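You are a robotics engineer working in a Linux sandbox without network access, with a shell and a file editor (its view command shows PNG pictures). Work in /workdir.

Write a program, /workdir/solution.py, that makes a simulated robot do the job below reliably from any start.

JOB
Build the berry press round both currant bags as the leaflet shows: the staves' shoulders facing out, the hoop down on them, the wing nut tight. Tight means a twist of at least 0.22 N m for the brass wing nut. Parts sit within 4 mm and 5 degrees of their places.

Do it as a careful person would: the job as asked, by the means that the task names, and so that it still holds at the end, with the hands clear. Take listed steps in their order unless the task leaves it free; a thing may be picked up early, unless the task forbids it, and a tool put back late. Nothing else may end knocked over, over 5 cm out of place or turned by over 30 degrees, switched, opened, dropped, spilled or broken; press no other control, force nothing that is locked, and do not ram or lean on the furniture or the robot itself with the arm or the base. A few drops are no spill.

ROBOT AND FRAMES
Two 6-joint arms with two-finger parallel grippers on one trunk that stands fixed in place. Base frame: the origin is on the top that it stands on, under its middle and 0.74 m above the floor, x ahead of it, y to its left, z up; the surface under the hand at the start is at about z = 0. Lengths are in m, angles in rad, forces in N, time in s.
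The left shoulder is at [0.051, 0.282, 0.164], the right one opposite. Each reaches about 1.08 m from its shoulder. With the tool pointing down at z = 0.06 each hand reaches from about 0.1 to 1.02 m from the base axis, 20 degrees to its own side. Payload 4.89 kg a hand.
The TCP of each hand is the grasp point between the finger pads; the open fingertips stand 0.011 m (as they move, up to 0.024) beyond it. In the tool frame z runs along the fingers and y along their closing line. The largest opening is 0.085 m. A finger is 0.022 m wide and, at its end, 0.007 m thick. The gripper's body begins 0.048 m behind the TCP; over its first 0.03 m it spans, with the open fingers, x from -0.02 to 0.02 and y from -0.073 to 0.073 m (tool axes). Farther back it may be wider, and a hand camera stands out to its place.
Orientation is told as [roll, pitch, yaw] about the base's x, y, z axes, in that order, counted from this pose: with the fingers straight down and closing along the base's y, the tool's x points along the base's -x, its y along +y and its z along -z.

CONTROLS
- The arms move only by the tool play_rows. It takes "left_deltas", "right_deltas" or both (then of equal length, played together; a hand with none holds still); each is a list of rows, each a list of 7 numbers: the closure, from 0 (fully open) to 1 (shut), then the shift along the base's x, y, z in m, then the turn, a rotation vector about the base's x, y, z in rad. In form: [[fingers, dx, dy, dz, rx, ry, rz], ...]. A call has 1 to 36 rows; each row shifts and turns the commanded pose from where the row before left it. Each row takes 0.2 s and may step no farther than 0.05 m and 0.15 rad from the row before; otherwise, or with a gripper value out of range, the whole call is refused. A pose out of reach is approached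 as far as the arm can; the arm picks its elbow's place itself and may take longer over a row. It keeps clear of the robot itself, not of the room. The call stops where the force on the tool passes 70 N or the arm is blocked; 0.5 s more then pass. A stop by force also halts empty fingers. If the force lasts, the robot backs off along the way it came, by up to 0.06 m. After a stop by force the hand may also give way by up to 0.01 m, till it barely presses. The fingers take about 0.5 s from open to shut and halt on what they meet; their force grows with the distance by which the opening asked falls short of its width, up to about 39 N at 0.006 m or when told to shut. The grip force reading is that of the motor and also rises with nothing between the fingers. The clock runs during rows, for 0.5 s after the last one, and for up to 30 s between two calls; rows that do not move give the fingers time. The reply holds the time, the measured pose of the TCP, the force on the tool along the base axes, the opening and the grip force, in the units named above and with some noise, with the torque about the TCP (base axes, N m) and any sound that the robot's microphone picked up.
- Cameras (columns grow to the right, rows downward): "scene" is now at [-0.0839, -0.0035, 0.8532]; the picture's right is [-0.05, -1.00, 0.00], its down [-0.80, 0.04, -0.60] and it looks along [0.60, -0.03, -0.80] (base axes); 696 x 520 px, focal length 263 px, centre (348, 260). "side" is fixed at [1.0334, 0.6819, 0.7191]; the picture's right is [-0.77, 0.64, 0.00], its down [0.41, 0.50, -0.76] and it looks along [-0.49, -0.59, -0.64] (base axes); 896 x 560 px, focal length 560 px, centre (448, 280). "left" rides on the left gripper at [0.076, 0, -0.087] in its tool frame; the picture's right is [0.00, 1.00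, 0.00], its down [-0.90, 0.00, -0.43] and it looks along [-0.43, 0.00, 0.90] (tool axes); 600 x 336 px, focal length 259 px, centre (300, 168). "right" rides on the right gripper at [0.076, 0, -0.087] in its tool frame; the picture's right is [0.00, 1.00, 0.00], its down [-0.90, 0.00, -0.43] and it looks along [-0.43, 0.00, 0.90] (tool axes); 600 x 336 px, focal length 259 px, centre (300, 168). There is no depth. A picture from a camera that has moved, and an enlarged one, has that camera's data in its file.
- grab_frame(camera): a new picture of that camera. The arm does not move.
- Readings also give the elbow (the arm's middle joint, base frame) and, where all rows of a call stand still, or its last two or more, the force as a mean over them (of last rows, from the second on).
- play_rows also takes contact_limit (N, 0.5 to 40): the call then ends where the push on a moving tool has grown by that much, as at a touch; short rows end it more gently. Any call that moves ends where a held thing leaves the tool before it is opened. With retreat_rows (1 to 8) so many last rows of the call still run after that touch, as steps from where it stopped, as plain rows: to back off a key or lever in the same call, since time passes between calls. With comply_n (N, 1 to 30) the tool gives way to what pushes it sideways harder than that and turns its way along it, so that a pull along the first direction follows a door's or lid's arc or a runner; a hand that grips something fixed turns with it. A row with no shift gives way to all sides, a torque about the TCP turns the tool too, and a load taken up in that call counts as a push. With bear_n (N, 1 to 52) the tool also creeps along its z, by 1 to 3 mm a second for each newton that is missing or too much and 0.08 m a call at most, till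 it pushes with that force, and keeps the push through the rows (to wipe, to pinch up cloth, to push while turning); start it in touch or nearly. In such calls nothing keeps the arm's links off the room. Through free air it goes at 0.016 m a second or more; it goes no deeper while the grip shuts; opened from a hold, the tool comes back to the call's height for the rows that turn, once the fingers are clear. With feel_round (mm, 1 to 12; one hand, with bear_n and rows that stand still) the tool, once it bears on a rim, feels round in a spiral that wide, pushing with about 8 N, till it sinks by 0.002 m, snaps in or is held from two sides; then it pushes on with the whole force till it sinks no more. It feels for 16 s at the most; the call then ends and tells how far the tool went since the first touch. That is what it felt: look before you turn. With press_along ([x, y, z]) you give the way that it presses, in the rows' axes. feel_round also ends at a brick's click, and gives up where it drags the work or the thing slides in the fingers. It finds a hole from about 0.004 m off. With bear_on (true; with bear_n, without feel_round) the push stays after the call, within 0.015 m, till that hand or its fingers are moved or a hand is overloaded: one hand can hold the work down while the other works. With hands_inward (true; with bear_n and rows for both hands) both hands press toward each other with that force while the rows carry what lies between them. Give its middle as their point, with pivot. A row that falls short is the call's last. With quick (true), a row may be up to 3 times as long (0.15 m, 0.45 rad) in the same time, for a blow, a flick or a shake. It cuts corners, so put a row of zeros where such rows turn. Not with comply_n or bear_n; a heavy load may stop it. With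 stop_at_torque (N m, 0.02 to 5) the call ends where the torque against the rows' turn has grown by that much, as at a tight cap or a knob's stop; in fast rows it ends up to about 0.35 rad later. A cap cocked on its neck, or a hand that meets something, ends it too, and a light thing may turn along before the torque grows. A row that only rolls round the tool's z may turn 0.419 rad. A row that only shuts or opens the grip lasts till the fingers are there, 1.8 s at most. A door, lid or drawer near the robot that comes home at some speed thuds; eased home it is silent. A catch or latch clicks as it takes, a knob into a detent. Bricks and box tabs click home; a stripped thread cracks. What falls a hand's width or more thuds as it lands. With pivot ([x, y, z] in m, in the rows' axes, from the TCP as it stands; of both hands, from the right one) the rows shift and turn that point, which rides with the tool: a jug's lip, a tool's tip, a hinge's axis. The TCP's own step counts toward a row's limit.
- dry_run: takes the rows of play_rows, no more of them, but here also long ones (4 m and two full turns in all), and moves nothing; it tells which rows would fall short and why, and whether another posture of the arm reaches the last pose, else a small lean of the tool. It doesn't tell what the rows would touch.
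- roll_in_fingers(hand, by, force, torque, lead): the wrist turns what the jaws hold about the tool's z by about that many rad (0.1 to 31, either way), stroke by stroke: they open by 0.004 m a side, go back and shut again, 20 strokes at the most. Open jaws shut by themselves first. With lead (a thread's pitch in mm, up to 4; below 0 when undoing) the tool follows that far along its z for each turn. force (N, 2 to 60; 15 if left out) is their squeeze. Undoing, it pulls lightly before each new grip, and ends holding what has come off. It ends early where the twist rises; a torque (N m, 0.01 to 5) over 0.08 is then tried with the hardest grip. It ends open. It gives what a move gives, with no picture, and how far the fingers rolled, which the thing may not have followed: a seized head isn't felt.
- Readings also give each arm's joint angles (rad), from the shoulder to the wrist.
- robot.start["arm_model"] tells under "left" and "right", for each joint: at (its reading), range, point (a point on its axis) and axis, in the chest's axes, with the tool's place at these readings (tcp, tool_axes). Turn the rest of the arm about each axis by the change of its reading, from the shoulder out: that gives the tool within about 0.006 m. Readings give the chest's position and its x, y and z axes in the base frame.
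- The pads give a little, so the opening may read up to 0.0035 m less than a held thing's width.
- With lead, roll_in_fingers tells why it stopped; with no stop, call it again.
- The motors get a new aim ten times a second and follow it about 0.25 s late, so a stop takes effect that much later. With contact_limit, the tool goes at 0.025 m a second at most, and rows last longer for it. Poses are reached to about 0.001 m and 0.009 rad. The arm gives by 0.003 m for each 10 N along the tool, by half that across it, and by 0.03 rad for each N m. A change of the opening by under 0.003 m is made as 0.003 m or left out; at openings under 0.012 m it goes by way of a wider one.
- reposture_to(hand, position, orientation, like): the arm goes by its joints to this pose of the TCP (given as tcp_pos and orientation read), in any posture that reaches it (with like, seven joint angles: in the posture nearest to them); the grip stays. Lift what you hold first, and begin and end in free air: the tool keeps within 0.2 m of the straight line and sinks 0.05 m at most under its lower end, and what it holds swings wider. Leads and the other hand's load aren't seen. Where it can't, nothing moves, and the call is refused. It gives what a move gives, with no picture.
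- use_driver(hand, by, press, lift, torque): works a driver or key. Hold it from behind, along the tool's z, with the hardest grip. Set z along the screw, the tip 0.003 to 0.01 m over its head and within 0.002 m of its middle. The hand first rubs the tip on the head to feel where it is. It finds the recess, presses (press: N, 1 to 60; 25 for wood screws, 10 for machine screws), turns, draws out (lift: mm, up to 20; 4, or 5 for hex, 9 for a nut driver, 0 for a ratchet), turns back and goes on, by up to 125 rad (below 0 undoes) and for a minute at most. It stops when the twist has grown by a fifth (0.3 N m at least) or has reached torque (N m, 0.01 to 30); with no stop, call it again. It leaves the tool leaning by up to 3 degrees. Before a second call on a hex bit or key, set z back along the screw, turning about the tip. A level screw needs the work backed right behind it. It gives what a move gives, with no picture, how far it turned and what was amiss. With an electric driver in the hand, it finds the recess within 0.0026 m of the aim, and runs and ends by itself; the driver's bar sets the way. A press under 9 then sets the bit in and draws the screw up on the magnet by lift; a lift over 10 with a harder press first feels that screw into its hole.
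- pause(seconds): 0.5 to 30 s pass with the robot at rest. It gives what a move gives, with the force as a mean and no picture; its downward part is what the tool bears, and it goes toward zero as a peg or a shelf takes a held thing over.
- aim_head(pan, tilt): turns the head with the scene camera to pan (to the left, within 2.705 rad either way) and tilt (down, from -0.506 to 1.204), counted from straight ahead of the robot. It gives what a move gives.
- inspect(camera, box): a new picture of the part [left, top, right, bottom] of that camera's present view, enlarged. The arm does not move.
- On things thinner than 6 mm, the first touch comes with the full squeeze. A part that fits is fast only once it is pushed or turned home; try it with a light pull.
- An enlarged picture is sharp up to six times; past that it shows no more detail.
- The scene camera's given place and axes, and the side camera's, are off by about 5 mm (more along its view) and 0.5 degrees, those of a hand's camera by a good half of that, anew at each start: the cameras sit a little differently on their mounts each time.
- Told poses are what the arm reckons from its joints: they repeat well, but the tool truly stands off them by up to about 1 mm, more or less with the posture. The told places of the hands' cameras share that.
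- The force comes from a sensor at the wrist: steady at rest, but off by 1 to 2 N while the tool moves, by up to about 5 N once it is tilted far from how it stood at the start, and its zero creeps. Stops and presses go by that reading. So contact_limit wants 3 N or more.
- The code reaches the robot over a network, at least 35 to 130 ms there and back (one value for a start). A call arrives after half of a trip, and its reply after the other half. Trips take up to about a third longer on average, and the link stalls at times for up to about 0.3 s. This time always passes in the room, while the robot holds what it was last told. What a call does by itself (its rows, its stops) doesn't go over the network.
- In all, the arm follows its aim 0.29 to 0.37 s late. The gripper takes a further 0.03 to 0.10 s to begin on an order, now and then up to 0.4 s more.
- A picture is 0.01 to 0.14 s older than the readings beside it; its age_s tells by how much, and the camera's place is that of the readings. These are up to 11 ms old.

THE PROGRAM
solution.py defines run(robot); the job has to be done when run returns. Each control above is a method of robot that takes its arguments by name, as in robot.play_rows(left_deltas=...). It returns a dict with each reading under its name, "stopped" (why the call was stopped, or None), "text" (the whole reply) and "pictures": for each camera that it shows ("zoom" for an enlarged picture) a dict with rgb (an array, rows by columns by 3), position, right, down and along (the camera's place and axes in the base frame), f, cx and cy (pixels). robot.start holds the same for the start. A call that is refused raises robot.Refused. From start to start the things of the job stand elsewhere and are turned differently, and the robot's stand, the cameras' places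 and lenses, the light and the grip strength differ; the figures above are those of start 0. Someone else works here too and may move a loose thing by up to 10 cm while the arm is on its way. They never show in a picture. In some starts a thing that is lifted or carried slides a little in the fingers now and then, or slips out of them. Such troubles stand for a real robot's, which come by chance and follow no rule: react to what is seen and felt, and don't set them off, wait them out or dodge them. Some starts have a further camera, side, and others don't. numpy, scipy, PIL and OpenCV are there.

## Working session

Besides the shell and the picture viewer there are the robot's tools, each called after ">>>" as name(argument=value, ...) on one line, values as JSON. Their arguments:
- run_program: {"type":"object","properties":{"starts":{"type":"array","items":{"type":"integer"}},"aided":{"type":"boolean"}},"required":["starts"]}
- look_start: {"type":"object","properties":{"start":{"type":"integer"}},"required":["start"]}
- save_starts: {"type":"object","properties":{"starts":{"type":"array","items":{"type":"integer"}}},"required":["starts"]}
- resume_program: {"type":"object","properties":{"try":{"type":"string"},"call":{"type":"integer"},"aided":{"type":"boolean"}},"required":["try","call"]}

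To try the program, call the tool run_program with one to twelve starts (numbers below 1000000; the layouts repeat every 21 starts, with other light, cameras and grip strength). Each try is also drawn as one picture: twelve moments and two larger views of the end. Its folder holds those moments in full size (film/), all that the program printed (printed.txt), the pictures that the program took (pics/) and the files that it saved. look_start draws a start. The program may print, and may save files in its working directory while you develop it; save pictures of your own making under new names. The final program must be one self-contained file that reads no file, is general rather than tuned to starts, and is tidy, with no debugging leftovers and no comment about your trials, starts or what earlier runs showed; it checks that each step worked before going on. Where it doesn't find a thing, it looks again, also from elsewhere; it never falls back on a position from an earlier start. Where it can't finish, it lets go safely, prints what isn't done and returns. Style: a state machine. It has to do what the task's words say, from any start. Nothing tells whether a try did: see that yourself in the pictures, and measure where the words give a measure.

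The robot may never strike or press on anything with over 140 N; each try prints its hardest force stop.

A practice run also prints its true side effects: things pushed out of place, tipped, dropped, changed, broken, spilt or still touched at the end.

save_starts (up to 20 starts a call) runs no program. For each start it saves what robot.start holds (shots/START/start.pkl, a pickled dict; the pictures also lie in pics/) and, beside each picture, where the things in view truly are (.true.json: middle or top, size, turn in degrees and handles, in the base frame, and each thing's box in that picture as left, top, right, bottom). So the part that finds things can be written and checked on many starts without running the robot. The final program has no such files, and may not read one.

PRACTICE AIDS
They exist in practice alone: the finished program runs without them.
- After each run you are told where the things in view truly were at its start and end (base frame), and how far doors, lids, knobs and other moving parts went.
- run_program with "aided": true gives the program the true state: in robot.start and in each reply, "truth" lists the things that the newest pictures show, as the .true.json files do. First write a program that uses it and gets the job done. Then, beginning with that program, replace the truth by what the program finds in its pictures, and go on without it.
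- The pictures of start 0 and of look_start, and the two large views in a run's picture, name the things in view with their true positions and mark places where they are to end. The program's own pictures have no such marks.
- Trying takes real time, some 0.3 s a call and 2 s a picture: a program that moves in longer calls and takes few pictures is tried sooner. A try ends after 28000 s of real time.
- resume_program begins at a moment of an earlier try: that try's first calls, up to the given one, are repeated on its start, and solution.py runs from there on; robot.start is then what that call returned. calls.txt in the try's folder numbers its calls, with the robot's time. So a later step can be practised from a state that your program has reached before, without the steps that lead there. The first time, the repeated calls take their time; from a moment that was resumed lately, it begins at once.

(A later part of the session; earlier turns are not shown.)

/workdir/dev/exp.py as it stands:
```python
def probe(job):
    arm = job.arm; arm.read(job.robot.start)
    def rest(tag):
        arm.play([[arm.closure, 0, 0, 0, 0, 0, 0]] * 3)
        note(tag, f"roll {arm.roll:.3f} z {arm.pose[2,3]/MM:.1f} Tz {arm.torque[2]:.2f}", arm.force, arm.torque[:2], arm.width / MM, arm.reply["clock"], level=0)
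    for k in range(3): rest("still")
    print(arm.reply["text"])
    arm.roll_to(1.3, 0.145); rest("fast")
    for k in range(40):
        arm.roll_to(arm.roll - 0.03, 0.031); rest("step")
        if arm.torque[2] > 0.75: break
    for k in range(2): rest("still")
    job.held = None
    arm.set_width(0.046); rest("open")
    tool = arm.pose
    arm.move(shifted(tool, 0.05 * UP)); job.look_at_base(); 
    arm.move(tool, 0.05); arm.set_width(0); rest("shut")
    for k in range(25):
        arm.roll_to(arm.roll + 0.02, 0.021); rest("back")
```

```bash
cd /workdir && cat src/60_plan.py src/65_place.py
```

```text
# ---------------------------------------------------------------- grasps (mm, in each part's frame)

STEEPEST = 62 * DEG
APPROACH = 30 * MM


class Grasp:
    """The tool's pose on a part, the width between the pads, and how well it holds (1 at best)."""

    def __init__(self, frame, width, worth=1.0):
        self.frame, self.width, self.worth = frame, width, worth


def pinches(tip, closing, approach, width, worth):
    """The two grasps, one for each side that the camera can be on, with the fingertips round `tip`."""
    tcp = np.array(tip) * MM - fingertip(width * MM) * approach
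    return [Grasp(pose(tcp, np.column_stack([np.cross(way, approach), way, approach])), width * MM, worth)
            for way in (closing, -closing)]


def from_above(spots, floor, closing, width, leans):
    """Grasps round each (x, y, worth) that reach down to `floor` and lean about the closing line."""
    grasps = []
    for (x, y, worth), lean in itertools.product(spots, leans):
        approach = turn(closing * lean * DEG) @ -UP
        tip = np.array([x, y, floor + 11 * abs(np.sin(lean * DEG))]) + 5 * approach * [1, 1, 0]
        grasps += pinches(tip, closing, approach, width, worth - abs(lean) / 150)
    return grasps


def all_round(middles, closing, width, bites):
    """Grasps from every side, with the fingertips by each bite beyond a middle."""
    start = np.roll(closing, 1)
    return [grasp for middle, bite, angle in itertools.product(middles, bites, range(0, 360, 15))
            for approach in [turn(closing * angle * DEG) @ start]
            for grasp in pinches(middle + bite * approach, closing, approach, width, 1 - (max(bites) - bite) / 40)]


def in_sight(grasps):
    """Prefers the grasps whose camera looks at a tall part from the side."""
    return [Grasp(grasp.frame, grasp.width, grasp.worth * (1 if grasp.frame[2, 0] < 0 else 0.6)) for grasp in grasps]


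def facing_in(grasps):
    """The grasps whose camera is on the side of the part's middle, where the fingers don't hide it."""
    return [grasp for grasp in grasps if grasp.frame[:2, 0] @ grasp.frame[:2, 3] < 0]


def both_signs(values):
    return sorted({sign * value for value in values for sign in (1, -1)})


LEANS = both_signs((0, 10, 15, 20, 25, 30, 35))
FITTING = {
    "bag": [grasp for floor in (42, 52) for grasp in from_above(
        [(x, 28.3, 1.7 - abs(x) / 50 - floor / 150) for x in both_signs((20, 22, 25))], floor, Y_AXIS, 42, LEANS)],
    "stave": in_sight(from_above([(-3, y, 1 - abs(y) / 30) for y in (-4, 0, 4)], 76, X_AXIS, 12, LEANS)),
    "hoop": facing_in(from_above([(88, 0, 1), (-88, 0, 1)], 1, Y_AXIS, 14, LEANS)),
    "board": from_above([(x, 28, 1 - abs(x) / 100) for x in both_signs((0, 6, 12, 18, 24))], 14, Y_AXIS, 14, LEANS),
    "block": from_above([(x, 0, 1.2 - abs(x) / 100) for x in both_signs((20, 23, 27, 31))], 5, Y_AXIS, 24, LEANS),
    "plate": [grasp for yaw in range(0, 180, 36) for grasp in from_above([(0, 0, 1)], 7.5, rot_z(yaw * DEG)[1], 31, [0])],
    "nut": from_above([(0, 0, 1)], 4, Y_AXIS, 31, [0])}
SHIFTING = {
    "bag": all_round([(x, 29, 35) for x in (-15, 0, 15)], Y_AXIS, 43.6, (-18, -8)) + all_round([(0, 28, 35)], UP, 70, (0, 8)),
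    "stave": (all_round([(0, 0, 38), (0, 0, 50), (0, 0, 62), (-3, 0, 76)], Y_AXIS, 30, (-3, 0, 4, 8))
              + all_round([(0, 0, 38), (0, 0, 50), (0, 0, 60)], X_AXIS, 18, (0, 5, 10))),
    "hoop": FITTING["hoop"] + [grasp for yaw in range(30, 360, 20) for spot in [rot_z(yaw * DEG)[0]]
                               for grasp in from_above([(*73.8 * spot[:2], 0.8)], 2, spot, 4, [0])],
    "board": (all_round([(x, 28, 20) for x in (-25, 0, 25)], Y_AXIS, 14, (0, 5)) + all_round([(0, 28, 14)], UP, 28, (0, 6))
              + all_round([(0, 31.9, 6)], Y_AXIS, 47.8, (0, 4))),
    "block": [grasp for closing in (Y_AXIS, UP) for grasp in all_round([(x, 0, 12) for x in (-25, 0, 25)], closing, 24, (0, 6))],
    "plate": (all_round([(0, 0, 12)], Y_AXIS, 32, (0, 4)) + all_round([(x, 0, 3) for x in (-28, 0, 28)], Y_AXIS, 35.6, (-2, 1))
              + all_round([(-32, 0, 3), (32, 0, 3)], UP, 6, (0, 4))),
    "nut": all_round([(0, 0, 11)], Y_AXIS, 32, (2, 7)) + all_round([(-33, 0, 20), (33, 0, 20)], Y_AXIS, 6.4, (0, 6))}


# ---------------------------------------------------------------- choosing a grasp

SLACKS = np.array([16, 10, 6, 3]) * MM


def way_out(tool):
    """The most upward direction in which the open fingers slide off what is between them."""
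    return unit(UP - tool[2, 1] * tool[:3, 1])


def tools_at(frame, grasps):
    return frame @ np.array([grasp.frame for grasp in grasps])


def hand_room(ground, tools, grasps, slacks):
    """For each tool pose, how freely the hand opens and leaves (0: not at all, 1: easily), and the opening's best slack."""
    merit, slack = np.zeros(len(grasps)), np.zeros(len(grasps))
    widths = np.array([grasp.width for grasp in grasps])
    backed = np.array([shifted(tool, APPROACH * way_out(tool)) for tool in tools])
    for width in np.unique(widths):
        index = np.flatnonzero(widths == width)
        closed = ground.clearance(spread(tools[index], hand_points(width)))
        index, closed = index[closed > 0], closed[closed > 0]
        for extra in slacks:
            opening = min(width + extra, WIDEST)
            room = np.min([closed, *(ground.clearance(spread(frames[index], hand_points(opening))) for frames in (tools, backed))], 0)
            value = np.minimum(room, opening / 2 - width / 2) + 0.1 * room
            better = (room > 0) & (value > merit[index])
            merit[index[better]], slack[index[better]] = value[better], extra
    return np.sqrt(np.minimum(merit / (6 * MM), 1.3)), slack


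def rated(arm, frame, grasps, ground, slacks=SLACKS):
    """How well each grasp suits a part at a pose (0: not at all), and by how much more to open for it."""
    merit, slack = np.zeros(len(grasps)), np.zeros(len(grasps))
    tools = tools_at(frame, grasps)
    index = np.flatnonzero((-tools[:, 2, 2] > np.cos(STEEPEST)) & (np.abs(tools[:, 2, 1]) < 0.65))
    for lift in (0, 0.05, 0.11):
        if len(index):
            lifted = np.array([shifted(tool, lift * UP) for tool in tools[index]])
            index = index[arm_room(arm, lifted, ground, arm.other.parking) > 0]
    if len(index):
        merit[index], slack[index] = hand_room(ground, tools[index], [grasps[k] for k in index], slacks)
    return merit, slack


def slides_off(shape, frame, grasp, slack):
    """Whether the open hand comes onto the part without touching it."""
    tool = frame @ grasp.frame
    points = hand_points(grasp.width + max(slack, 6 * MM))
    points = carry(inverse(frame), np.vstack([carry(shifted(tool, share * APPROACH * way_out(tool)), points) for share in (0, 0.4, 1)]))
    near = points[np.linalg.norm(points - shape.middle, axis=1) < shape.radius + 2 * MM]
    return not len(near) or shape.distance(near).min() > 1.2 * MM


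class Transfer:
    """A grasp that takes a part from where it is to a goal. `slot` is its place in the press, or None for a spot on the table."""

    def __init__(self, grasp, pick_slack, goal, place_slack, merit, slot=None):
        self.grasp, self.pick_slack, self.goal, self.place_slack = grasp, pick_slack, goal, place_slack
        self.merit, self.slot, self.tries = merit, slot, 0


def best_transfer(arm, part, grasps, goals, ground, picks=None):
    """The best transfer of a part to one of the goals, given as (slot, pose), or None."""
    pick, pick_slack = picks or rated(arm, part.frame, grasps, ground)
    index = np.flatnonzero(pick)
    options = []
    for slot, goal in goals if len(index) else ():
        place, place_slack = rated(arm, goal, [grasps[k] for k in index], ground, SLACKS[1:])
        options += [Transfer(grasps[k], pick_slack[k], goal, slack, grasps[k].worth * pick[k] * merit, slot)
                    for k, merit, slack in zip(index, place, place_slack) if merit > 0]
    for option in sorted(options, key=lambda option: -option.merit):
        if (slides_off(part.shape, part.frame, option.grasp, option.pick_slack)
                and slides_off(part.shape, option.goal, option.grasp, option.place_slack)):
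            return option
    return None


def free_spots(arm, ground, radius, count=6):
    """Level spots on the arm's side with the most room round them."""
    spots = np.array([(x, arm.side * y, 0) for x in np.arange(0.38, 0.63, 0.015) for y in np.arange(0.06, 0.58, 0.015)])
    under = ground.heights(spots[:, None] + np.vstack([layer(circle(share * (radius + 0.012), 24), 0) for share in (0.2, 0.6, 1)]))
    spots[:, 2] = under.max(1)
    spots = spots[(np.ptp(under, axis=1) < MM) & (spots[:, 2] < 10 * MM)]
    crowd = sum(np.maximum(ground.heights(spots[:, None] + layer(circle(reach, 48), 0), 10 * MM) - 0.03, 0).mean(1) / reach
                for reach in (0.04, 0.07, 0.1, 0.14))
    chosen = []
    for spot in spots[np.argsort(crowd + 0.3 * np.linalg.norm(spots[:, :2] - [0.52, 0.3 * arm.side], axis=1))]:
        if len(chosen) < count and all(np.linalg.norm(spot - other) > 0.05 for other in chosen):
            chosen.append(spot)
    return chosen


def standing(shape, axes, spot):
    """The pose of a shape that rests on a spot."""
    return pose(spot - axes @ shape.middle * [1, 1, 0] - UP * (shape.corners @ axes[2]).min(), axes)


def set_down(arm, part, grasps, ground, picks=None):
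    """A transfer to a free spot that leaves the part as upright as it can, or None."""
    picks = picks or rated(arm, part.frame, grasps, ground)
    for rest in sorted(part.kind.rests, key=lambda rest: -rest[2, 2]):
        tools = tools_at(pose(axes=rest), grasps)
        merit = picks[0] * (-tools[:, 2, 2] > np.cos(STEEPEST)) * (np.abs(tools[:, 2, 1]) < 0.2)
        merit[np.argsort(-merit)[40:]] = 0
        radius = np.linalg.norm(carry(standing(part.shape, rest, np.zeros(3)), part.shape.corners)[:, :2], axis=1).max()
        for spot in free_spots(arm, ground, radius) if merit.any() else ():
            goals = [(None, standing(part.shape, rot_z(yaw * DEG) @ rest, spot)) for yaw in range(0, 360, 30)]
            transfer = best_transfer(arm, part, grasps, goals, ground, (merit, picks[1]))
            if transfer:
                return transfer
    return None


# ---------------------------------------------------------------- the workplace

PLACES = {
    "bag": [pose([0, 0, 30 * MM], axes) for axes in (UPRIGHT, HALF_TURN)],
    "stave": [pose(axes=rot_z(k * 36 * DEG)) @ pose([67 * MM, 0, 30 * MM]) for k in range(10)],
    "hoop": [pose([0, 0, 105 * MM])],
    "board": [pose([0, 0, 100 * MM], axes) for axes in (UPRIGHT, HALF_TURN)],
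    "block": [pose([x * MM, 0, 128 * MM], rot_z(np.pi / 2)) for x in (-25, 25)],
    "plate": [pose([0, 0, 152 * MM])],
    "nut": [pose([0, 0, 170 * MM])]}

UNSEEN = Thing(Shape([box(300, 750, -700, 700, 0, 200)], spacing=200, skin=30), np.eye(4))
SURVEY = [(0.44, 0.56, 0.42), (0.30, 0.33, 0.32), (0.44, 0.30, 0.30), (0.57, 0.33, 0.32), (0.44, 0.04, 0.18)]
ELSEWHERE = [(0, 0, 0), (0.04, -0.05, -0.05), (0.02, 0.05, 0.04), (0.06, -0.1, 0)]
ROUND_BASE = [(0, 0, 0), (-0.13, 0, 0), (0, 0.14, -1.5), (0.12, 0, -2.4), (0, -0.11, 1.4), (0.08, 0.1, 0)]
SETTLED = np.array([20 * MM, 20 * MM, 0.3 * MM, 0.1 * DEG, 0.1 * DEG, 20 * DEG])


class Setback(Exception):
    """A step did not go as planned. The job frees the hand, looks round and carries on from what it sees."""


class Stuck(Exception):
    """The job cannot go on."""


def follow_part(views, part, others, reach=5 * MM, give=LOOSE):
    """Fits a part near where it was. Gives the score and the pose."""
    others = items(thing for thing in nearby(others, part.middle, 0.2) if isinstance(thing, Part) and thing is not part)
    frame = slide(views, part.shape, part.frame, square_grid(reach, 1.25 * MM), 0.8 * MM, others)[1]
    frames = [fit(views, part.shape, start, others, reaches=(2.5, 1.5, 1, 1), give=give) for start in (part.frame, frame)]
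    return max(((edge_score(views, part.shape, frame, others), frame) for frame in frames), key=first)


class Workplace:
    """What is known of the table, and the ways to look at it and to move over it."""

    def __init__(self, robot):
        self.robot = robot
        self.left, self.right = Arm(robot, "left"), Arm(robot, "right")
        self.left.other, self.right.other = self.right, self.left
        self.behind = Thing(BEHIND, np.eye(4))
        self.leaflet = self.base = None
        self.mats, self.cloth, self.loose, self.built = {}, [], [], {}
        self.arm, self.part, self.held = self.right, None, None
        self.rounds = 0

    # ------------------------------------------------------------ what is known

    def parts(self):
        return [*self.loose, *self.built.values()]

    def missing(self, name):
        return KINDS[name].count - sum(part.kind.name == name for part in self.parts())

    def things(self, but=None):
        things = [self.behind, self.leaflet, self.base, *self.mats.values(), *self.cloth, *self.parts()]
        return [thing for thing in things if thing is not None and thing is not but] + [UNSEEN] * (len(self.mats) < 2)

    def ground(self):
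        return Ground(self.things(but=self.part if self.held is not None else None))

    def move_base(self, frame):
        frame = pose([*frame[:2, 3], 0], rot_z(heading(frame[:, 0])))
        for part in self.built.values():
            part.frame = frame @ inverse(self.base.frame) @ part.frame
        self.base.frame = frame

    def forget(self, part):
        self.loose = [other for other in self.loose if other is not part]

    def open_slots(self, name):
        return [slot for slot in range(len(PLACES[name])) if (name, slot) not in self.built]

    def misfit(self, part, slot):
        """How far a part is from a place: distance and angle."""
        place = self.base.frame @ PLACES[part.kind.name][slot]
        angle = min(apart(part.frame, place @ pose(axes=twin))[1] for twin in part.kind.twins)
        return np.linalg.norm(part.middle - carry(place, part.shape.middle)), angle

    # ------------------------------------------------------------ moving about

    def points(self, arm):
        load = [carry(self.held, self.part.shape.skin)] if self.held is not None and arm is self.arm else []
        return np.vstack([hand_points(arm.width), *load])

    def try_to_go(self, arm, end):
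        frames = route(arm, self.ground(), arm.pose, end, self.points(arm))
        if frames is None:
            note("no route", arm.name, end[:3, 3])  # dev
            return False
        stopped = arm.follow(frames)
        if stopped or apart(arm.pose, end)[0] > 8 * MM:
            raise Setback(f"the {arm.name} arm did not arrive: {stopped}")
        return True

    def go(self, arm, end):
        if apart(arm.pose, end)[0] + 0.2 * apart(arm.pose, end)[1] > 3 * MM and not self.try_to_go(arm, end):
            raise Setback(f"there is no way for the {arm.name} arm")

    def raised(self, arm, tool, least=0.0):
        """The pose over `tool` from which the hand and its load can travel."""
        return shifted(tool, UP * max(least, self.ground().depth(carry(tool, self.points(arm)), TRAVEL_MARGIN)))

    def clear_away(self, arm):
        """Makes way for an arm: the other one goes to its parking place."""
        if apart(arm.other.pose, arm.other.parking)[0] > 0.01:
            self.go(arm.other, arm.other.parking)

    def stand_by(self):
        for arm in (self.arm, self.arm.other):
            self.go(arm, arm.waiting)

    # ------------------------------------------------------------ the leaflet

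    def find_leaflet(self):
        view = View(self.robot.grab_frame(camera="scene")["pictures"]["scene"])
        score, frame = max((slide([view], LEAFLET, pose([0.27, 0, 0], rot_z(angle * DEG)), square_grid(0.17, 5 * MM), 4 * MM)
                            for angle in range(-20, 21, 2)), key=first)
        self.leaflet = Thing(LEAFLET, fit([view], LEAFLET, frame, reaches=(8, 5, 3, 3), give=FLAT))
        note("leaflet", score, self.leaflet.frame[:2, 3], heading(self.leaflet.frame[:, 0]) / DEG)  # dev

    def slide_leaflet(self, shift):
        """Takes the leaflet's stand by its top edge and slides it."""
        frame = self.leaflet.frame
        down, behind = unit(frame[:3, :3] @ [143, 0, -267.5]), Ground([self.behind])
        options = []
        for arm, along, lean in itertools.product((self.left, self.right), np.arange(0, 0.191, 0.01), range(-30, 11, 10)):
            closing = arm.side * unit(np.cross(down, frame[:3, 1]))
            approach = np.cos(lean * DEG) * down - arm.side * np.sin(lean * DEG) * frame[:3, 1]
            grip = pose(carry(frame, [-0.144, arm.side * along, 0.267]) + 5 * MM * down,
                        np.column_stack([np.cross(closing, approach), closing, approach]))
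            tools = np.array([shifted(grip, share * shift - back * down) for share in (0, 1) for back in (0, 0.06)])
            if arm_room(arm, tools, behind, arm.other.pose).min() > 0 and arm.side * (2 * frame[1, 3] + shift[1]) <= 0.02:
                room = (behind.distance(posture(arm.side, tools)[1]) - BALLS).min()
                options.append((room - abs(lean) * 0.1 * MM, arm, grip))
        for _, arm, grip in sorted(options, key=first, reverse=True)[:20]:
            if self.try_to_go(arm, shifted(grip, -0.06 * down)):
                self.arm = arm
                arm.set_width(0.05)
                arm.move(grip, 0.08, contact_limit=8)
                arm.set_width(0)
                arm.move(shifted(arm.pose, shift), 0.05, contact_limit=15)
                arm.set_width(0.04)
                arm.move(shifted(arm.pose, -0.06 * down), 0.1)
                self.leaflet.frame = shifted(frame, shift)
                self.go(arm, arm.waiting)
                break
        self.find_leaflet()

    # ------------------------------------------------------------ looking round

    def survey_views(self, arm):
        """Views of an arm's side of the table, from other places in each round."""
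        self.clear_away(arm)
        views = []
        for x, y, aim in SURVEY:
            eye = (np.array([x, y, 0.5]) + ELSEWHERE[self.rounds % len(ELSEWHERE)]) * [1, arm.side, 1]
            if self.try_to_go(arm, looking(eye, [0.54, arm.side * aim, 0])):
                if arm.width < 0.08:
                    arm.set_width(WIDEST)
                views.append(arm.wide_view())
        if len(views) < 2:
            raise Setback(f"the {arm.name} arm cannot look round")
        return views

    def basket(self):
        """The base with the staves that stand in it."""
        return Group([(BASE, np.eye(4)), *((STAVE, PLACES[name][slot]) for name, slot in self.built if name == "stave")])

    def refit_base(self, views, reach=5 * MM):
        """Fits the base near where it was. Tells whether it is there."""
        score, frame = follow_part(views, Thing(self.basket(), self.base.frame), self.parts(), reach, SETTLED)
        note("  base", score, (frame - self.base.frame)[:3, 3] / MM, wrap(heading(frame[:, 0]) - heading(self.base.frame[:, 0])) / DEG)  # dev
        if score > 0.4:
            self.move_base(frame)
        return score > 0.4

    def find_base(self, views):
        if self.base is not None and self.refit_base(views[-3:], 10 * MM):
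            return
        score, frame = locate(views[-3:], self.basket(), pose([0.48, 0, 0]), 0.2, range(0, 360 if self.built else 36, 6))
        note("base", score, frame[:2, 3], heading(frame[:, 0]) / DEG)  # dev
        if score < 0.25:
            raise Setback("the press's base is not in sight")
        turns = [frame @ pose(axes=rot_z(k * 36 * DEG)) for k in range(10)]
        if self.built:
            self.move_base(min(turns, key=lambda frame: apart(frame, self.base.frame)[1]))
        else:
            shifts = square_grid(2 * MM, MM)
            self.base = Thing(BASE, max(turns, key=lambda frame: slide(views, RIB_AND_SPOUT, frame, shifts, MM)[0]))

    def calibrate_camera(self, arm, views):
        """Finds how the camera sits on its mount, from views all round the base."""
        middle = self.base.frame[:3, 3] + 0.06 * UP
        close = [arm.view((125, 70, 475, 266)) for x, y, swing in ROUND_BASE
                 if self.try_to_go(arm, looking(middle + [x, arm.side * y, 0.33], middle, arm.side * swing))]
        frame, mount = calibrate(close, BASE, self.base.frame)
        note("mount", arm.name, len(close), mount[:3, 3] / MM, turn_vector(mount[:3, :3]) / DEG, edge_score(close, BASE, frame), frame[:2, 3], heading(frame[:, 0]) / DEG)  # dev
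        if edge_score(close, BASE, frame) < 0.6:
            self.base = None
            raise Setback("the press's base does not look as it should")
        self.move_base(frame)
        arm.mount = mount
        for view in views:
            view.camera = view.told @ mount

    def audit(self, views):
        """Forgets the parts of the press's last two steps that the views don't show in their places."""
        steps = list(KINDS)
        now = next((k for k, name in enumerate(steps) if self.open_slots(name)), len(steps))
        for (name, slot), part in list(self.built.items()):
            if steps.index(name) >= now - 1 and ("nut", 0) not in self.built:
                score = follow_part(views, part, self.parts(), 2.5 * MM, SETTLED)[0]
                note("  audit", name, slot, score)  # dev
                if score < 0.3:
                    del self.built[name, slot]

    def take_stock(self, arm, views):
        """Finds the mat, the loose parts and the cloth on an arm's side of the table."""
        usual = ("bag", "stave", "plate") if arm is self.right else ("nut", "hoop", "board", "block")
        names = KINDS if len(self.mats) == 2 else usual
        shape = TRAY if arm is self.left else RACK
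        self.mats[arm.name] = Thing(shape, locate(views, shape, pose([0.51, 0.31 * arm.side, 0]), 0.16, range(-14, 15, 2))[1])
        for part in [part for part in self.loose if part.middle[1] * arm.side > -0.05]:
            score, part.frame = follow_part(views, part, self.parts())
            note("  again", part.kind.name, score, level=2)  # dev
            if score < FOUND:
                self.forget(part)
        low, high = sorted((0.74 * arm.side, -0.14 * arm.side))
        search = Search(views, [0.2, low, -8 * MM], [0.72, high, 0.22 if self.built else 0.12])
        for wide, name in itertools.product((False, True), names):
            if self.missing(name):
                self.loose += search.find(KINDS[name], self.missing(name), self.things(), wide)
        if arm is self.right:
            self.cloth = search.cloth(self.things())
        note("stock", arm.name, "missing", {name: self.missing(name) for name in KINDS if self.missing(name)})  # dev
        show("stock", views[len(views) // 2], [self.base, self.mats[arm.name], *self.parts()])  # dev
```

```bash
cd /workdir && sed -n 1,270p src/70_job.py
```

```text
# ---------------------------------------------------------------- the job

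class Way:
    """How a part comes down to its place (mm).

    It passes the spindle's tip `aside` of its aim, goes slowly over the last `entry`, and is safe to
    let go once it is within `caught` of its seat.
    """

    def __init__(self, entry, caught, aim=(0, 0, 0), aside=0):
        self.entry, self.caught, self.aim, self.aside = entry * MM, caught * MM, pose(np.array(aim) * MM), aside * MM


WAYS = {"bag": Way(18, 7, (0, 1.2, 0), 4), "stave": Way(20, 11), "hoop": Way(26, 12), "board": Way(30, 7, (0, 0.5, 0), 4),
        "block": Way(6, 6), "plate": Way(48, 8), "nut": Way(22, 8, (0, 0, 11))}
ONTO_TABLE = Way(6, 100)
FEELERS = layer(circle(2 * MM, 6), 0)

RESTING = np.array([5 * MM, 5 * MM, 0.3 * MM, 0.5 * DEG, 0.5 * DEG, 5 * DEG])
MEASURED = np.array([5 * MM, 5 * MM, MM, 0.5 * DEG, 0.5 * DEG, 5 * DEG])
FIRM = np.array([MM, 1.5 * MM, MM, 2 * DEG, 0.7 * DEG, 3 * DEG])
SLID = np.array([2 * MM, MM, 2 * MM, 2 * DEG, 5 * DEG, 2 * DEG])

STROKE = 2.9
HUB_FLATS = np.array([-36, 0, 36, 144, 180, 216]) * DEG
SNUG, TIGHT = 0.25, 0.4
MOST_TRANSFERS, MOST_STROKES, MOST_SETBACKS = 90, 40, 25


class Job(Workplace):
    """The state machine. Each state does one thing and returns the next state."""

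    def __init__(self, robot):
        super().__init__(robot)
        self.transfer = self.way_back = self.leaflet_home = self.trouble = None
        self.transfers = self.strokes = self.setbacks = self.refuges = 0
        self.idle_twist, self.tight = 0.0, False

    def run(self, state):
        while state:
            try:
                state = state()
            except Exception as trouble:
                note("!!", type(trouble).__name__, trouble, level=0)  # dev
                if not isinstance(trouble, (Setback, Stuck)): note(traceback.format_exc(), level=0)  # dev
                self.setbacks += 1
                if self.trouble is None and (isinstance(trouble, Stuck) or self.setbacks > MOST_SETBACKS):
                    self.trouble, self.setbacks = trouble, MOST_SETBACKS
                state = self.recover if self.setbacks <= MOST_SETBACKS + 5 else self.report

    # ------------------------------------------------------------ getting ready

    def make_room(self):
        """Slides the leaflet between the shoulders, where the upper arms pass it on both sides."""
        for arm in (self.left, self.right):
            if arm.pose[2, 3] < 0.4:
                arm.move(shifted(arm.pose, UP * (0.4 - arm.pose[2, 3])))
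        self.find_leaflet()
        self.stand_by()
        offset = carry(self.leaflet.frame, [-0.115, 0, 0.215])[1]
        if abs(offset) > 0.025:
            self.leaflet_home = self.leaflet.frame
            self.slide_leaflet(-offset / self.leaflet.frame[1, 1] * self.leaflet.frame[:3, 1])
        self.arm = self.right
        return self.survey

    def survey(self):
        """Looks over the table, first on the side where the work was, and again from elsewhere if parts are missing."""
        for _ in range(2):
            for arm in (self.arm, self.arm.other):
                self.arm, views = arm, self.survey_views(arm)
                self.find_base(views)
                if arm.mount is UNKNOWN_MOUNT:
                    self.calibrate_camera(arm, views)
                self.audit(views)
                self.take_stock(arm, views)
                if not any(self.missing(name) for name in KINDS):
                    return self.choose
            self.rounds += 1
        return self.choose

    # ------------------------------------------------------------ planning a step

    def choose(self):
        """Takes the next step of the leaflet and picks a part, an arm and a grasp for it."""
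        checkpoint(self)  # dev
        name = next((name for name in KINDS if self.open_slots(name)), None)
        if self.tight or self.trouble:
            return self.tidy
        if name is None:
            return self.return_to_nut
        self.transfers += 1
        if self.transfers > MOST_TRANSFERS:
            raise Stuck(f"the {name} does not go to its place")
        parts = sorted((part for part in self.loose if part.kind.name == name),
                       key=lambda part: (tilt_of(part.frame) > 40 * DEG, np.linalg.norm(part.middle - self.base.middle)))
        if not parts:
            raise Setback(f"no {name} is in sight")
        blockers = sorted((part for part in nearby(self.loose, parts[0].middle, 0.1) if part not in parts),
                          key=lambda part: (part.moves, np.linalg.norm(part.middle - parts[0].middle)))
        for candidates, plan in ((parts, self.plan_fitting), (parts, self.plan_shifting), (blockers, self.plan_shifting)):
            for rank in (0, 1):
                if self.pick_best(candidates, plan, rank):
                    note("==", self.part.kind.name, self.transfer.slot, self.arm.name, self.part.middle, "merit", self.transfer.merit, self.transfer.pick_slack / MM, self.transfer.place_slack / MM, "t", self.arm.reply["clock"])  # dev
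                    return self.approach
        raise Setback(f"no {name} can be reached")

    def pick_best(self, parts, plan, rank):
        """Plans for each part with its nearer (rank 0) or its farther arm, and keeps the best plan."""
        options = []
        for part in parts:
            nearer = self.left if part.middle[1] + 0.1 * self.arm.side > self.base.frame[1, 3] else self.right
            arm = nearer.other if rank else nearer
            transfer = plan(arm, part)
            if transfer:
                options.append((transfer.merit / (1 + part.setbacks), arm, part, transfer))
                if options[-1][0] > 0.6:
                    break
        if options:
            _, self.arm, self.part, self.transfer = max(options, key=first)
        return bool(options)

    def plan_fitting(self, arm, part):
        kind, ground = part.kind, Ground(self.things(but=part))
        aims = {slot: self.base.frame @ PLACES[kind.name][slot] @ WAYS[kind.name].aim for slot in self.open_slots(kind.name)}
        slots = sorted(aims, key=lambda slot: arm.side * carry(aims[slot], kind.shape.middle)[1])
        picks = rated(arm, part.frame, FITTING[kind.name], ground)
        for some in (slots[:2], slots[2:]):
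            goals = [(slot, aims[slot] @ pose(axes=twin)) for slot in some for twin in kind.twins]
            transfer = best_transfer(arm, part, FITTING[kind.name], goals, ground, picks)
            if transfer:
                return transfer
        return None

    def plan_shifting(self, arm, part):
        return set_down(arm, part, SHIFTING[part.kind.name], Ground(self.things(but=part)))

    # ------------------------------------------------------------ looking closely

    def confirm(self, views, reach):
        """Measures the part in close views."""
        part = self.part
        score, frame = follow_part(views, part, self.parts(), reach, RESTING if len(views) < 2 else MEASURED)
        note("  seen", score, (carry(frame, part.shape.middle) - part.middle) / MM, apart(frame, part.frame)[1] / DEG, "tilt", tilt_of(frame) / DEG, "z", carry(frame, part.shape.corners)[:, 2].min() / MM)  # dev
        if score < 0.4:
            show("lost", views[-1], [part], self.parts())  # dev
            self.forget(part)
            raise Setback(f"the {part.kind.name} is not where it was")
        part.frame = frame

    def look_at_part(self):
        return self.arm.close_view(self.part.shape, self.part.frame)

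    def look_at_base(self):
        view = self.arm.close_view(BASE, self.base.frame)
        if not self.refit_base([view]):
            show("nobase", view, [self.base], self.parts())  # dev
            raise Setback("the press's base is not where it was")
        show("base", view, [self.base, *self.built.values(), self.part])  # dev

    def look_in_hand(self):
        """Measures how the part sits in the fingers. Tells whether it could be made out."""
        tool, shape = self.arm.pose, self.part.shape
        expected = tool @ self.held
        views = [self.arm.close_view(shape, expected)]

        def fitted(guess, give, doubt):
            frame = fit(views, shape, guess, reaches=(3, 2, 1.5, 1, 0.7), give=give, axes=tool[:3, :3])
            shift, angle = apart(frame @ inverse(self.held) @ PADS, tool @ PADS)
            return edge_score(views, shape, frame) - doubt * (1 + shift / (20 * MM) + angle / (30 * DEG)), frame

        swung = [tool @ PADS @ pose(axes=rot_y(swing * DEG) @ rot_x(lean * DEG)) @ inverse(PADS) @ self.held
                 for swing in range(-30, 31, 3) for lean in range(-4, 5, 2)]
        shifts = square_grid(16.5 * MM, 1.5 * MM, tool[:3, [0, 2]])
        slid = sorted((slide(views, shape, frame, shifts, 0.8 * MM) for frame in swung), key=first, reverse=True)
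        options = [fitted(expected, FIRM, 0), *(fitted(frame, SLID, 0.05) for _, frame in slid[:6])]
        score, self.part.frame = max(options, key=first)
        change = inverse(PADS) @ inverse(tool) @ self.part.frame @ inverse(self.held) @ PADS  # dev
        note("  in hand", options[0][0], max(o[0] for o in options[1:]), change[:3, 3] / MM, turn_vector(change[:3, :3]) / DEG, self.arm.width / MM)  # dev
        show("held", views[0], [self.part])  # dev
        self.held = inverse(tool) @ self.part.frame
        return score > 0.28

    def accept(self):
        """Counts the part as built in if it sits in an open place. A part placed just once has to sit closer."""
        part = self.part
        share = 0.75 if part.placings < 2 else 1
        for slot in self.open_slots(part.kind.name):
            distance, angle = self.misfit(part, slot)
            if distance < 10 * MM: note("  misfit", distance / MM, angle / DEG)  # dev
            if distance < share * 4 * MM and angle < share * 5 * DEG and part.kind.name != "nut":
                self.forget(part)
                self.built[part.kind.name, slot] = part
                return True
        return False

    # ------------------------------------------------------------ moving a part

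    def approach(self):
        """Comes over the part and looks at it from two places."""
        arm, part, transfer = self.arm, self.part, self.transfer
        self.clear_away(arm)
        planned, tool = part.frame, part.frame @ transfer.grasp.frame
        arm.set_width(transfer.grasp.width + transfer.pick_slack)
        ready = shifted(tool, APPROACH * way_out(tool))
        asides = [shifted(ready, way * 0.05 * tool[:3, 1]) for way in (1, -1, 0)]
        if not any(self.try_to_go(arm, self.raised(arm, aside, 0.07)) for aside in asides):
            raise Setback(f"there is no way to the {part.kind.name}")
        views = [self.look_at_part()]
        self.confirm(views, 8 * MM)
        if apart(part.frame, planned)[0] > 3 * MM:
            return self.choose
        self.go(arm, self.raised(arm, ready))
        if arm.move(ready, 0.1, contact_limit=8):
            raise Setback("the hand met something on its way down")
        views.append(self.look_at_part())
        self.confirm(views, 3 * MM)
        show("approach", views[-1], [part], self.parts())  # dev
        if self.accept() or apart(part.frame, planned)[0] > 3 * MM or apart(part.frame, planned)[1] > 3 * DEG:
            return self.choose
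        return self.grip

    def grip(self):
        arm, part, grasp = self.arm, self.part, self.transfer.grasp
        tool = part.frame @ grasp.frame
        arm.move(shifted(tool, APPROACH * way_out(tool)), 0.05)
        if arm.creep(tool, 4 * MM, 6) and apart(arm.pose, tool)[0] > 3 * MM:
            raise Setback(f"the fingers met something at the {part.kind.name}")
        arm.set_width(0)
        note("  gripped", (arm.width - grasp.width) / MM, arm.squeeze, arm.force)  # dev
        if abs(arm.width - grasp.width + MM) > 3.5 * MM:
            raise Setback(f"the fingers did not close on the {part.kind.name}")
        held = inverse(arm.pose) @ part.frame
        held[1, 3] = inverse(grasp.frame)[1, 3]
        if arm.creep(shifted(arm.pose, 0.02 * UP), 4 * MM, 20):
            raise Setback(f"the {part.kind.name} did not come up")
        self.held, self.refuges, part.moves = held, 0, part.moves + 1
        self.way_back = Transfer(grasp, 0, part.frame, self.transfer.pick_slack, 0)
        return self.bring

    def bring(self):
        """Carries the part over its goal and measures both there."""
        arm, part, transfer = self.arm, self.part, self.transfer
        if part.kind.name == "nut" and transfer.slot is not None:
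            transfer.goal = transfer.goal @ pose(axes=rot_z(STROKE - roll_of(arm.side, transfer.goal @ inverse(self.held))))
        tool = transfer.goal @ inverse(self.held)
        self.go(arm, self.raised(arm, tool))
        made_out = self.look_in_hand()
        if transfer.slot is None:
            return self.lower
        shift, angle = apart(transfer.goal @ inverse(self.held), tool)
        if made_out and (shift > 2.5 * MM or angle > 2 * DEG):
            grasp = Grasp(inverse(self.held), transfer.grasp.width)
            (made_out,), (transfer.place_slack,) = rated(arm, transfer.goal, [grasp], self.ground(), SLACKS[1:])
        if not made_out:
            raise Setback(f"the {part.kind.name} has slid in the fingers")
        within = inverse(self.base.frame) @ transfer.goal
        self.look_at_base()
        transfer.goal = self.base.frame @ within
        return self.lower

    def sink(self, seat):
        """Goes straight down, touch by touch, while the part still sinks. Gives the tool's height over `seat`."""
        arm = self.arm
        for limit in (6, 8, 10):
            before = arm.pose[2, 3]
            stopped = arm.creep(shifted(arm.pose, UP * (seat - 4 * MM - before)), 1.2 * MM, limit)
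            self.check_grip()
```

```bash
cd /workdir && sed -n 271,520p src/70_job.py; cat dev/tail.py dev/why.py dev/ck.py dev/lg.sh
```

```text
            if not stopped or arm.pose[2, 3] - seat < 2 * MM or before - arm.pose[2, 3] < 0.5 * MM:
                break
        return arm.pose[2, 3] - seat

    def holding(self):
        return self.held is not None and self.arm.width > self.transfer.grasp.width / 2

    def check_grip(self):
        if not self.holding():
            raise Setback(f"the {self.part.kind.name} slipped out of the fingers")

    def lower(self):
        """Lowers the part by touch. Where it lands on a rim, it tries a ring of spots round its aim."""
        arm, part, transfer = self.arm, self.part, self.transfer
        way = ONTO_TABLE if transfer.slot is None else WAYS[part.kind.name]
        tool = transfer.goal @ inverse(self.held)
        arm.move(shifted(self.raised(arm, tool, way.entry), way.aside * transfer.goal[:3, 1]), 0.05)
        arm.creep(shifted(tool, way.entry * UP), 5 * MM, 8)
        gap = self.sink(tool[2, 3])
        note("  lowered", (arm.pose - tool)[:3, 3] / MM, arm.force, arm.torque, bool(arm.reply["stopped"]))  # dev
        for feeler in FEELERS if transfer.tries else ():
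            if gap > way.caught:
                arm.move(shifted(arm.pose, 3 * MM * UP), 0.05)
                arm.move(shifted(tool, feeler + (gap + 3 * MM) * UP), 0.05)
                gap = self.sink(tool[2, 3])
                note("  felt", (arm.pose - tool)[:3, 3] / MM, arm.force, arm.torque)  # dev
        if gap <= way.caught:
            return self.start_thread if way is WAYS["nut"] else self.release
        transfer.tries += 1
        if transfer.tries > 1:
            raise Setback(f"the {part.kind.name} does not go down")
        self.rise()
        return self.bring

    def rise(self):
        """Goes straight up till the hand and its load are clear."""
        arm = self.arm
        if arm.creep(self.raised(arm, arm.pose, 0.01), 5 * MM, 15):
            raise Setback("the hand caught on its way up")

    def release(self):
        arm, part, transfer = self.arm, self.part, self.transfer
        part.frame = pose([*(arm.pose @ self.held)[:2, 3], transfer.goal[2, 3]], transfer.goal[:3, :3])
        part.placings += transfer.slot is not None
        self.held = None
        arm.set_width(transfer.grasp.width + transfer.place_slack)
        if arm.creep(shifted(arm.pose, APPROACH * way_out(arm.pose)), 5 * MM, 8):
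            raise Setback("the hand caught on its way up")
        return self.check

    def check(self):
        """Looks from two places whether the part stays where it was put."""
        arm = self.arm
        views = [self.look_at_part()]
        asides = [shifted(arm.pose, way * 0.04 * arm.pose[:3, 1]) for way in (1, -1, 0)]
        arm.move(self.raised(arm, arm.pose))
        any(self.try_to_go(arm, self.raised(arm, aside, 0.03)) for aside in asides)
        if self.transfer.slot is not None:
            self.look_at_base()
        views.append(self.look_at_part())
        self.confirm(views, 5 * MM)
        show("put", views[-1], [self.part], self.parts())  # dev
        self.accept()
        return self.choose

    # ------------------------------------------------------------ the wing nut

    def start_thread(self):
        """Turns the nut on the thread's first turn, then pulls lightly to feel that the thread has it."""
        checkpoint(self, "nut")  # dev
        arm = self.arm
        arm.roll_to(-STROKE, 0.25, bear_n=4)
        self.check_grip()
        if arm.creep(shifted(arm.pose, 5 * MM * UP), 0.5 * MM, 7):
            self.check_grip()
            self.forget(self.part)
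            self.built["nut", 0] = self.part
            return self.wind_back
        self.transfer.tries += 1
        if self.transfer.tries > 3:
            raise Setback("the nut does not take the thread")
        self.rise()
        return self.bring

    def on_hub(self):
        """The tool's pose on two flats of the nut's hub, clear of its wings, that leaves the longest stroke."""
        arm, square = self.arm, self.part.frame @ FITTING["nut"][0].frame
        rolls = wrap(roll_of(arm.side, square) + HUB_FLATS)
        return rolled(arm.side, square[:3, 3], -UP, rolls[rolls < STROKE].max())

    def leave_nut(self):
        arm = self.arm
        self.part.frame, self.held = arm.pose @ self.held, None
        arm.set_width(0.046)
        arm.move(shifted(arm.pose, 0.04 * UP))

    def wind_back(self):
        """Lets go of the nut and passes back over its wings."""
        self.leave_nut()
        self.arm.roll_to(roll_of(self.arm.side, self.on_hub()), 0.4)
        return self.take_nut

    def return_to_nut(self):
        self.part = self.built["nut", 0]
        self.clear_away(self.arm)
        self.go(self.arm, shifted(self.on_hub(), 0.04 * UP))
        self.arm.set_width(0.046)
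        return self.take_nut

    def take_nut(self):
        arm, nut = self.arm, self.part
        views = [self.look_at_part()]
        nut.frame = max((slide(views, NUT, nut.frame @ pose(axes=rot_z(angle * DEG)), square_grid(3 * MM, MM), 0.8 * MM)
                         for angle in range(-90, 90, 3)), key=first)[1]
        self.confirm(views, 2 * MM)
        show("nut", views[0], [nut], self.parts())  # dev
        tool = self.on_hub()
        arm.move(shifted(tool, 0.04 * UP), 0.05)
        self.idle_twist = arm.torque[2]
        if arm.creep(tool, 5 * MM, 8):
            raise Setback("the fingers met the nut")
        arm.set_width(0)
        if abs(arm.width - FITTING["nut"][0].width) > 3.5 * MM:
            raise Setback("the fingers did not close on the nut's hub")
        self.held = inverse(arm.pose) @ nut.frame
        return self.turn_nut

    def over_seat(self):
        return (self.arm.pose @ self.held)[2, 3] - PLACES["nut"][0][2, 3]

    def turn_nut(self):
        """One stroke, slower near the seat, till the nut is snug."""
        arm = self.arm
        self.strokes += 1
        if self.strokes > MOST_STROKES:
            raise Stuck("the nut does not come tight")
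        for _ in range(3):
            stopped = arm.roll_to(-STROKE, 0.165 if self.over_seat() < 3.5 * MM else 0.35, bear_n=3, stop_at_torque=SNUG)
            note("  stroke", self.strokes, (arm.pose @ self.held)[:3, 3] / MM, arm.roll, arm.force, arm.torque, arm.width / MM, bool(stopped))  # dev
            if stopped and self.over_seat() < 4 * MM:
                checkpoint(self, "tight")  # dev
                return self.tighten
            if arm.roll < 0.1 - STROKE:
                break
        return self.wind_back

    def twist(self):
        """The mean torque with which the nut resists."""
        readings = []
        for _ in range(5):
            self.arm.follow([self.arm.pose])
            readings.append(self.arm.torque[2])
        note("  twist", self.arm.roll, np.array(readings), self.idle_twist, self.over_seat() / MM, self.arm.width / MM, self.arm.force)  # dev
        return np.mean(readings) - self.idle_twist

    def tighten(self):
        """Turns the nut in small steps till it resists with well over the torque asked for."""
        arm, twist = self.arm, TIGHT
        for _ in range(12):
            if arm.roll < 0.03 - STROKE:
                break
            arm.roll_to(max(arm.roll - np.clip(0.5 * (TIGHT + 0.06 - twist), 0.05, 0.16), -STROKE), 0.06)
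            twist = self.twist()
            if twist > TIGHT:
                return self.inspect
            if twist < 0.06:
                return self.turn_nut
        return self.wind_back

    def inspect(self):
        """Lets go of the tight nut and looks whether the plate and the blocks have kept their places."""
        arm = self.arm
        self.leave_nut()
        self.tight = True
        above = self.base.frame[:3, 3] + 0.14 * UP
        views = [arm.close_view(HOOP, self.built["hoop", 0].frame) for x, y, swing in ROUND_BASE[1:3]
                 if self.try_to_go(arm, looking(above + [x, arm.side * y, 0.25], above, arm.side * swing))]
        self.refit_base(views)
        for (name, slot), part in self.built.items():
            if name in ("hoop", "board", "block", "plate"):
                score, part.frame = follow_part(views, part, self.parts(), 2.5 * MM, RESTING)
                distance, angle = self.misfit(part, slot)
                note("  final", name, slot, score, distance / MM, angle / DEG, level=0)  # dev
                if score > FOUND and (distance > 4 * MM or angle > 5 * DEG):
                    self.trouble = Stuck(f"the {name} has left its place under the nut")
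        show("final", views[-1], list(self.built.values()))  # dev
        return self.tidy

    # ------------------------------------------------------------ after a setback, and at the end

    def recover(self):
        """Puts down what the hand holds, or frees the empty hand, so that the job can look round again."""
        arm = self.arm
        if self.part is not None:
            self.part.setbacks += 1
        if self.holding() and self.part in self.loose:
            self.refuges += 1
            return self.put_aside if self.refuges < 4 else self.let_go
        if self.held is not None:
            self.forget(self.part)
            self.held = None
        if arm.squeeze > 10:
            arm.set_width(arm.width + 8 * MM)
        if arm.pose[2, 3] < 0.3:
            arm.creep(self.raised(arm, arm.pose, 0.04), 5 * MM, 15)
        return self.tidy if self.trouble or self.tight else self.survey

    def put_aside(self):
        """Takes the part in the hand to a free spot on the table, or else back to where it was."""
        arm, part = self.arm, self.part
        self.rise()
        part.frame = arm.pose @ self.held
        grasp = Grasp(inverse(self.held), self.transfer.grasp.width)
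        spot = set_down(arm, part, [grasp], self.ground(), (np.ones(1), SLACKS[:1])) if self.refuges != 2 else None
        self.transfer = spot or self.way_back
        return self.bring

    def let_go(self):
        """Sets the part down on whatever is under it."""
        arm = self.arm
        arm.creep(shifted(arm.pose, UP * (0.02 - arm.pose[2, 3])), 4 * MM, 5)
        self.forget(self.part)
        self.held = None
        return self.recover

    def tidy(self):
        """Takes the hands away and slides the leaflet back to where it stood."""
        self.stand_by()
        for _ in range(2 if self.leaflet_home is not None else 0):
            self.find_leaflet()
            shift = (self.leaflet_home - self.leaflet.frame)[:3, 3]
            if np.linalg.norm(shift) > 0.015:
                self.slide_leaflet(shift)
        return self.report

    def report(self):
        undone = [f"fitting the {name}" for name in KINDS if self.open_slots(name)] + ["tightening the nut"] * (not self.tight)
        if undone or self.trouble:
            print(f"Not done: {', '.join(undone) or 'the last check'} ({self.trouble}).")
        else:
            print("The press is built and its nut is tight.")


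def run(robot):
    job, state = start(robot)  # dev
    job.run(state)  # dev
    job = Job(robot)  # final
    job.run(job.make_room)  # final


# ---- dev helpers
import os, pickle, time, json, signal, traceback
def _dog(*a): raise SystemExit('watchdog')
np.set_printoptions(precision=2, suppress=True, linewidth=200)
CALLS, SHOWN, T0 = [0], [0], time.time()
def _fmt(v):
    if isinstance(v, (float, np.floating)): return f"{v:.3g}" if abs(v) < 100 else f"{v:.1f}"
    if isinstance(v, np.ndarray): return "[" + " ".join(_fmt(float(round(x, 3 if np.abs(v).max() < 0.8 else 1))) for x in v.ravel()) + "]"
    return str(v)
def note(*a, level=1):
    line = " ".join(_fmt(v) for v in a)
    with open("log.txt", "a") as f: f.write(f"{CALLS[0]:4d} {time.time() - T0:5.0f} {line}\n")
    if level == 0: print(line)
def show(name, view, things, others=()):
    im = view.rgb.copy(); its = items(things); occl = its + items([o for o in others if o not in things])
    for shape, frame in its:
        e = Edges(view, shape, frame, [o for o in occl if o[1] is not frame and o[0] is not BASE and o[0] is not RACK and o[0] is not TRAY])
        if len(e.own):
            for u, v in view.project(carry(frame, e.own)): cv2.circle(im, (int(u * 16), int(v * 16)), 10, (0, 255, 0), -1, cv2.LINE_AA, 4)
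    cv2.imwrite(f"o{CALLS[0]:04d}_{name}.jpg", im[..., ::-1])
class Counting:
    def __init__(self, robot): self._r = robot
    def __getattr__(self, name):
        v = getattr(self._r, name)
        if not callable(v) or isinstance(v, type): return v
        def call(*a, **k):
            CALLS[0] += 1
            signal.alarm(0)
            r = v(*a, **k)
            signal.alarm(400)
            if CALLS[0] > 2200 or time.time() - T0 > 5400: raise SystemExit("watchdog: too long")
            return r
        return call
_NAMES = {id(globals()[n]): n for n in "BASE RACK TRAY LEAFLET BEHIND".split()}
class _P(pickle.Pickler):
    def persistent_id(self, o):
        if isinstance(o, type) and o.__module__ == Job.__module__ and globals().get(o.__name__) is o: return ("global", o.__name__)
        if isinstance(o, Kind): return ("kind", o.name)
        if isinstance(o, Shape):
            if id(o) in _NAMES: return ("global", _NAMES[id(o)])
            for k in KINDS.values():
                if k.shape is o: return ("shape", k.name)
        if isinstance(o, Counting): return ("robot", "")
def checkpoint(job, tag=""):
    for t in job.things() + job.parts(): t._drawn_at, t._patches = None, {}
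    with open(f"ck{CALLS[0]:04d}{tag}.pkl", "wb") as f: _P(f).dump(job.__dict__)
    note("checkpoint", tag, len(job.built))
def start(robot):
    proxy = Counting(robot); signal.signal(signal.SIGALRM, _dog)
    if robot.start.get("clock", 1) == 0:
        job = Job(proxy); return job, job.make_room
    path, state = open("/workdir/dev/resume.txt").read().split()[:2]
    class U(pickle.Unpickler):
        def persistent_load(self, p):
            return {"kind": lambda: KINDS[p[1]], "shape": lambda: KINDS[p[1]].shape, "global": lambda: globals()[p[1]], "robot": lambda: proxy}[p[0]]()
        def find_class(self, m, n):
            return globals()[n] if n in ("Arm", "Thing", "Part", "Shape", "Solid", "Transfer", "Grasp", "View") else super().find_class(m, n)
    job = Job.__new__(Job); job.__dict__.update(U(open(path, "rb")).load())
    CALLS[0] = int(os.path.basename(path)[2:6])
    if os.path.exists("/workdir/dev/exp.py"): exec(open("/workdir/dev/exp.py").read(), globals())
    return job, getattr(job, state) if hasattr(job, state) else (lambda: globals()[state](job))
exec(open('/workdir/dev/ck.py').read())
def why(job, arm, frame, grasps, ground, slacks=SLACKS):
    tools = tools_at(frame, grasps)
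    index = np.flatnonzero((-tools[:, 2, 2] > np.cos(STEEPEST)) & (np.abs(tools[:, 2, 1]) < 0.65)); out=[len(grasps),len(index)]
    for lift in (0, 0.05, 0.11):
        if len(index):
            lifted = np.array([shifted(tool, lift * UP) for tool in tools[index]])
            out.append(f"reach {posture(arm.side,lifted)[0].sum()}")
            index = index[arm_room(arm, lifted, ground, arm.other.parking) > 0]; out.append(len(index))
    m,s=rated(arm,frame,grasps,ground,slacks); out.append(f"hand {(m>0).sum()} best {m.max():.2f}")
    return out
if __name__=='__main__':
  d=glob.glob('/workdir/runs/'+sys.argv[1])[0]; cks=sorted(glob.glob(d+'/ck*.pkl'))
  job=load_ck([f for f in cks if int(os.path.basename(f)[2:6])<=int(sys.argv[2])][-1])
  name=next(n for n in KINDS if job.open_slots(n))
  for part in job.loose:
    if part.kind.name!=name: continue
    note(name,part.middle,'axes',part.frame[:3,:3].T)
    g=Ground(job.things(but=part))
    for arm in (job.left,job.right):
        print(arm.name,'fit',why(job,arm,part.frame,FITTING[name],g),'shift',why(job,arm,part.frame,SHIFTING[name],g))
        t=time.time(); tr=job.plan_shifting(arm,part); print('   ',tr and (tr.merit,tr.goal.round(2)),time.time()-t)
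  for c in job.cloth: note('cloth',c.shape.corners.min(0),c.shape.corners.max(0))
import sys
src=open('/workdir/solution.py').read()
exec(compile(src,'solution.py','exec'))
def load_ck(path):
    class U(pickle.Unpickler):
        def persistent_load(self, p):
            return {"kind": lambda: KINDS[p[1]], "shape": lambda: KINDS[p[1]].shape, "global": lambda: globals()[p[1]], "robot": lambda: None}[p[0]]()
    job = Job.__new__(Job); job.__dict__.update(U(open(path, "rb")).load()); return job
def note(*a,level=1): print(" ".join(_fmt(v) for v in a))
import glob, re
def run_views(d):
    """call number -> View (with mount and hand), from a run folder"""
    rows={}; last=0
    for l in open(d+'/log.txt'):
        m=re.match(r'\s*(\d+)\s+\d+     (left|right) \d+ .* w ([\d.]+)',l)
        if m: rows[int(m[1])]=(m[2],float(m[3]))
        last=int(l.split()[0])
    pics=sorted((f for f in glob.glob(d+'/pics/*.json') if not os.path.basename(f).startswith('000')),key=lambda f:int(os.path.basename(f).split('_')[0]))
    first=min(rows); calls=[c for c in range(first,last+1) if c not in rows]
    job=load_ck(sorted(glob.glob(d+'/ck*.pkl'))[0])
    table=dict(zip(calls,pics))
    def get(c):
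        f=table[c]; p=json.load(open(f)); p={k:np.array(v) if isinstance(v,list) else v for k,v in p.items()}
        p['rgb']=cv2.imread(f[:-4]+'png')[...,::-1]
        name,w=rows[max(r for r in rows if r<c)]
        v=View(p,getattr(job,name).mount)
        tool=v.told@inverse(pose(LENS,np.column_stack([Y_AXIS,np.cross(SIGHT,Y_AXIS),SIGHT])))
        v.hand=[(fingers(round(w)),tool)]; v.tool=tool
        return v
    return get
_l=open('/workdir/dev/lib.py').read(); exec(_l[_l.index('def overlay'):])
sys.path.insert(0,'/workdir/dev')
from mont import mont
#!/bin/sh
# usage: lg.sh run from to [all]
f=$(ls -d /workdir/runs/$1*/log.txt | head -1)
if [ -n "$4" ]; then awk -v a=$2 -v b=$3 '$1>=a && $1<=b' $f | cut -c1-230; else grep -v "^ *[0-9]* *[0-9]*     " $f | grep -v checkpoint | awk -v a=$2 -v b=$3 '$1>=a && $1<=b' | cut -c1-190; fi
```

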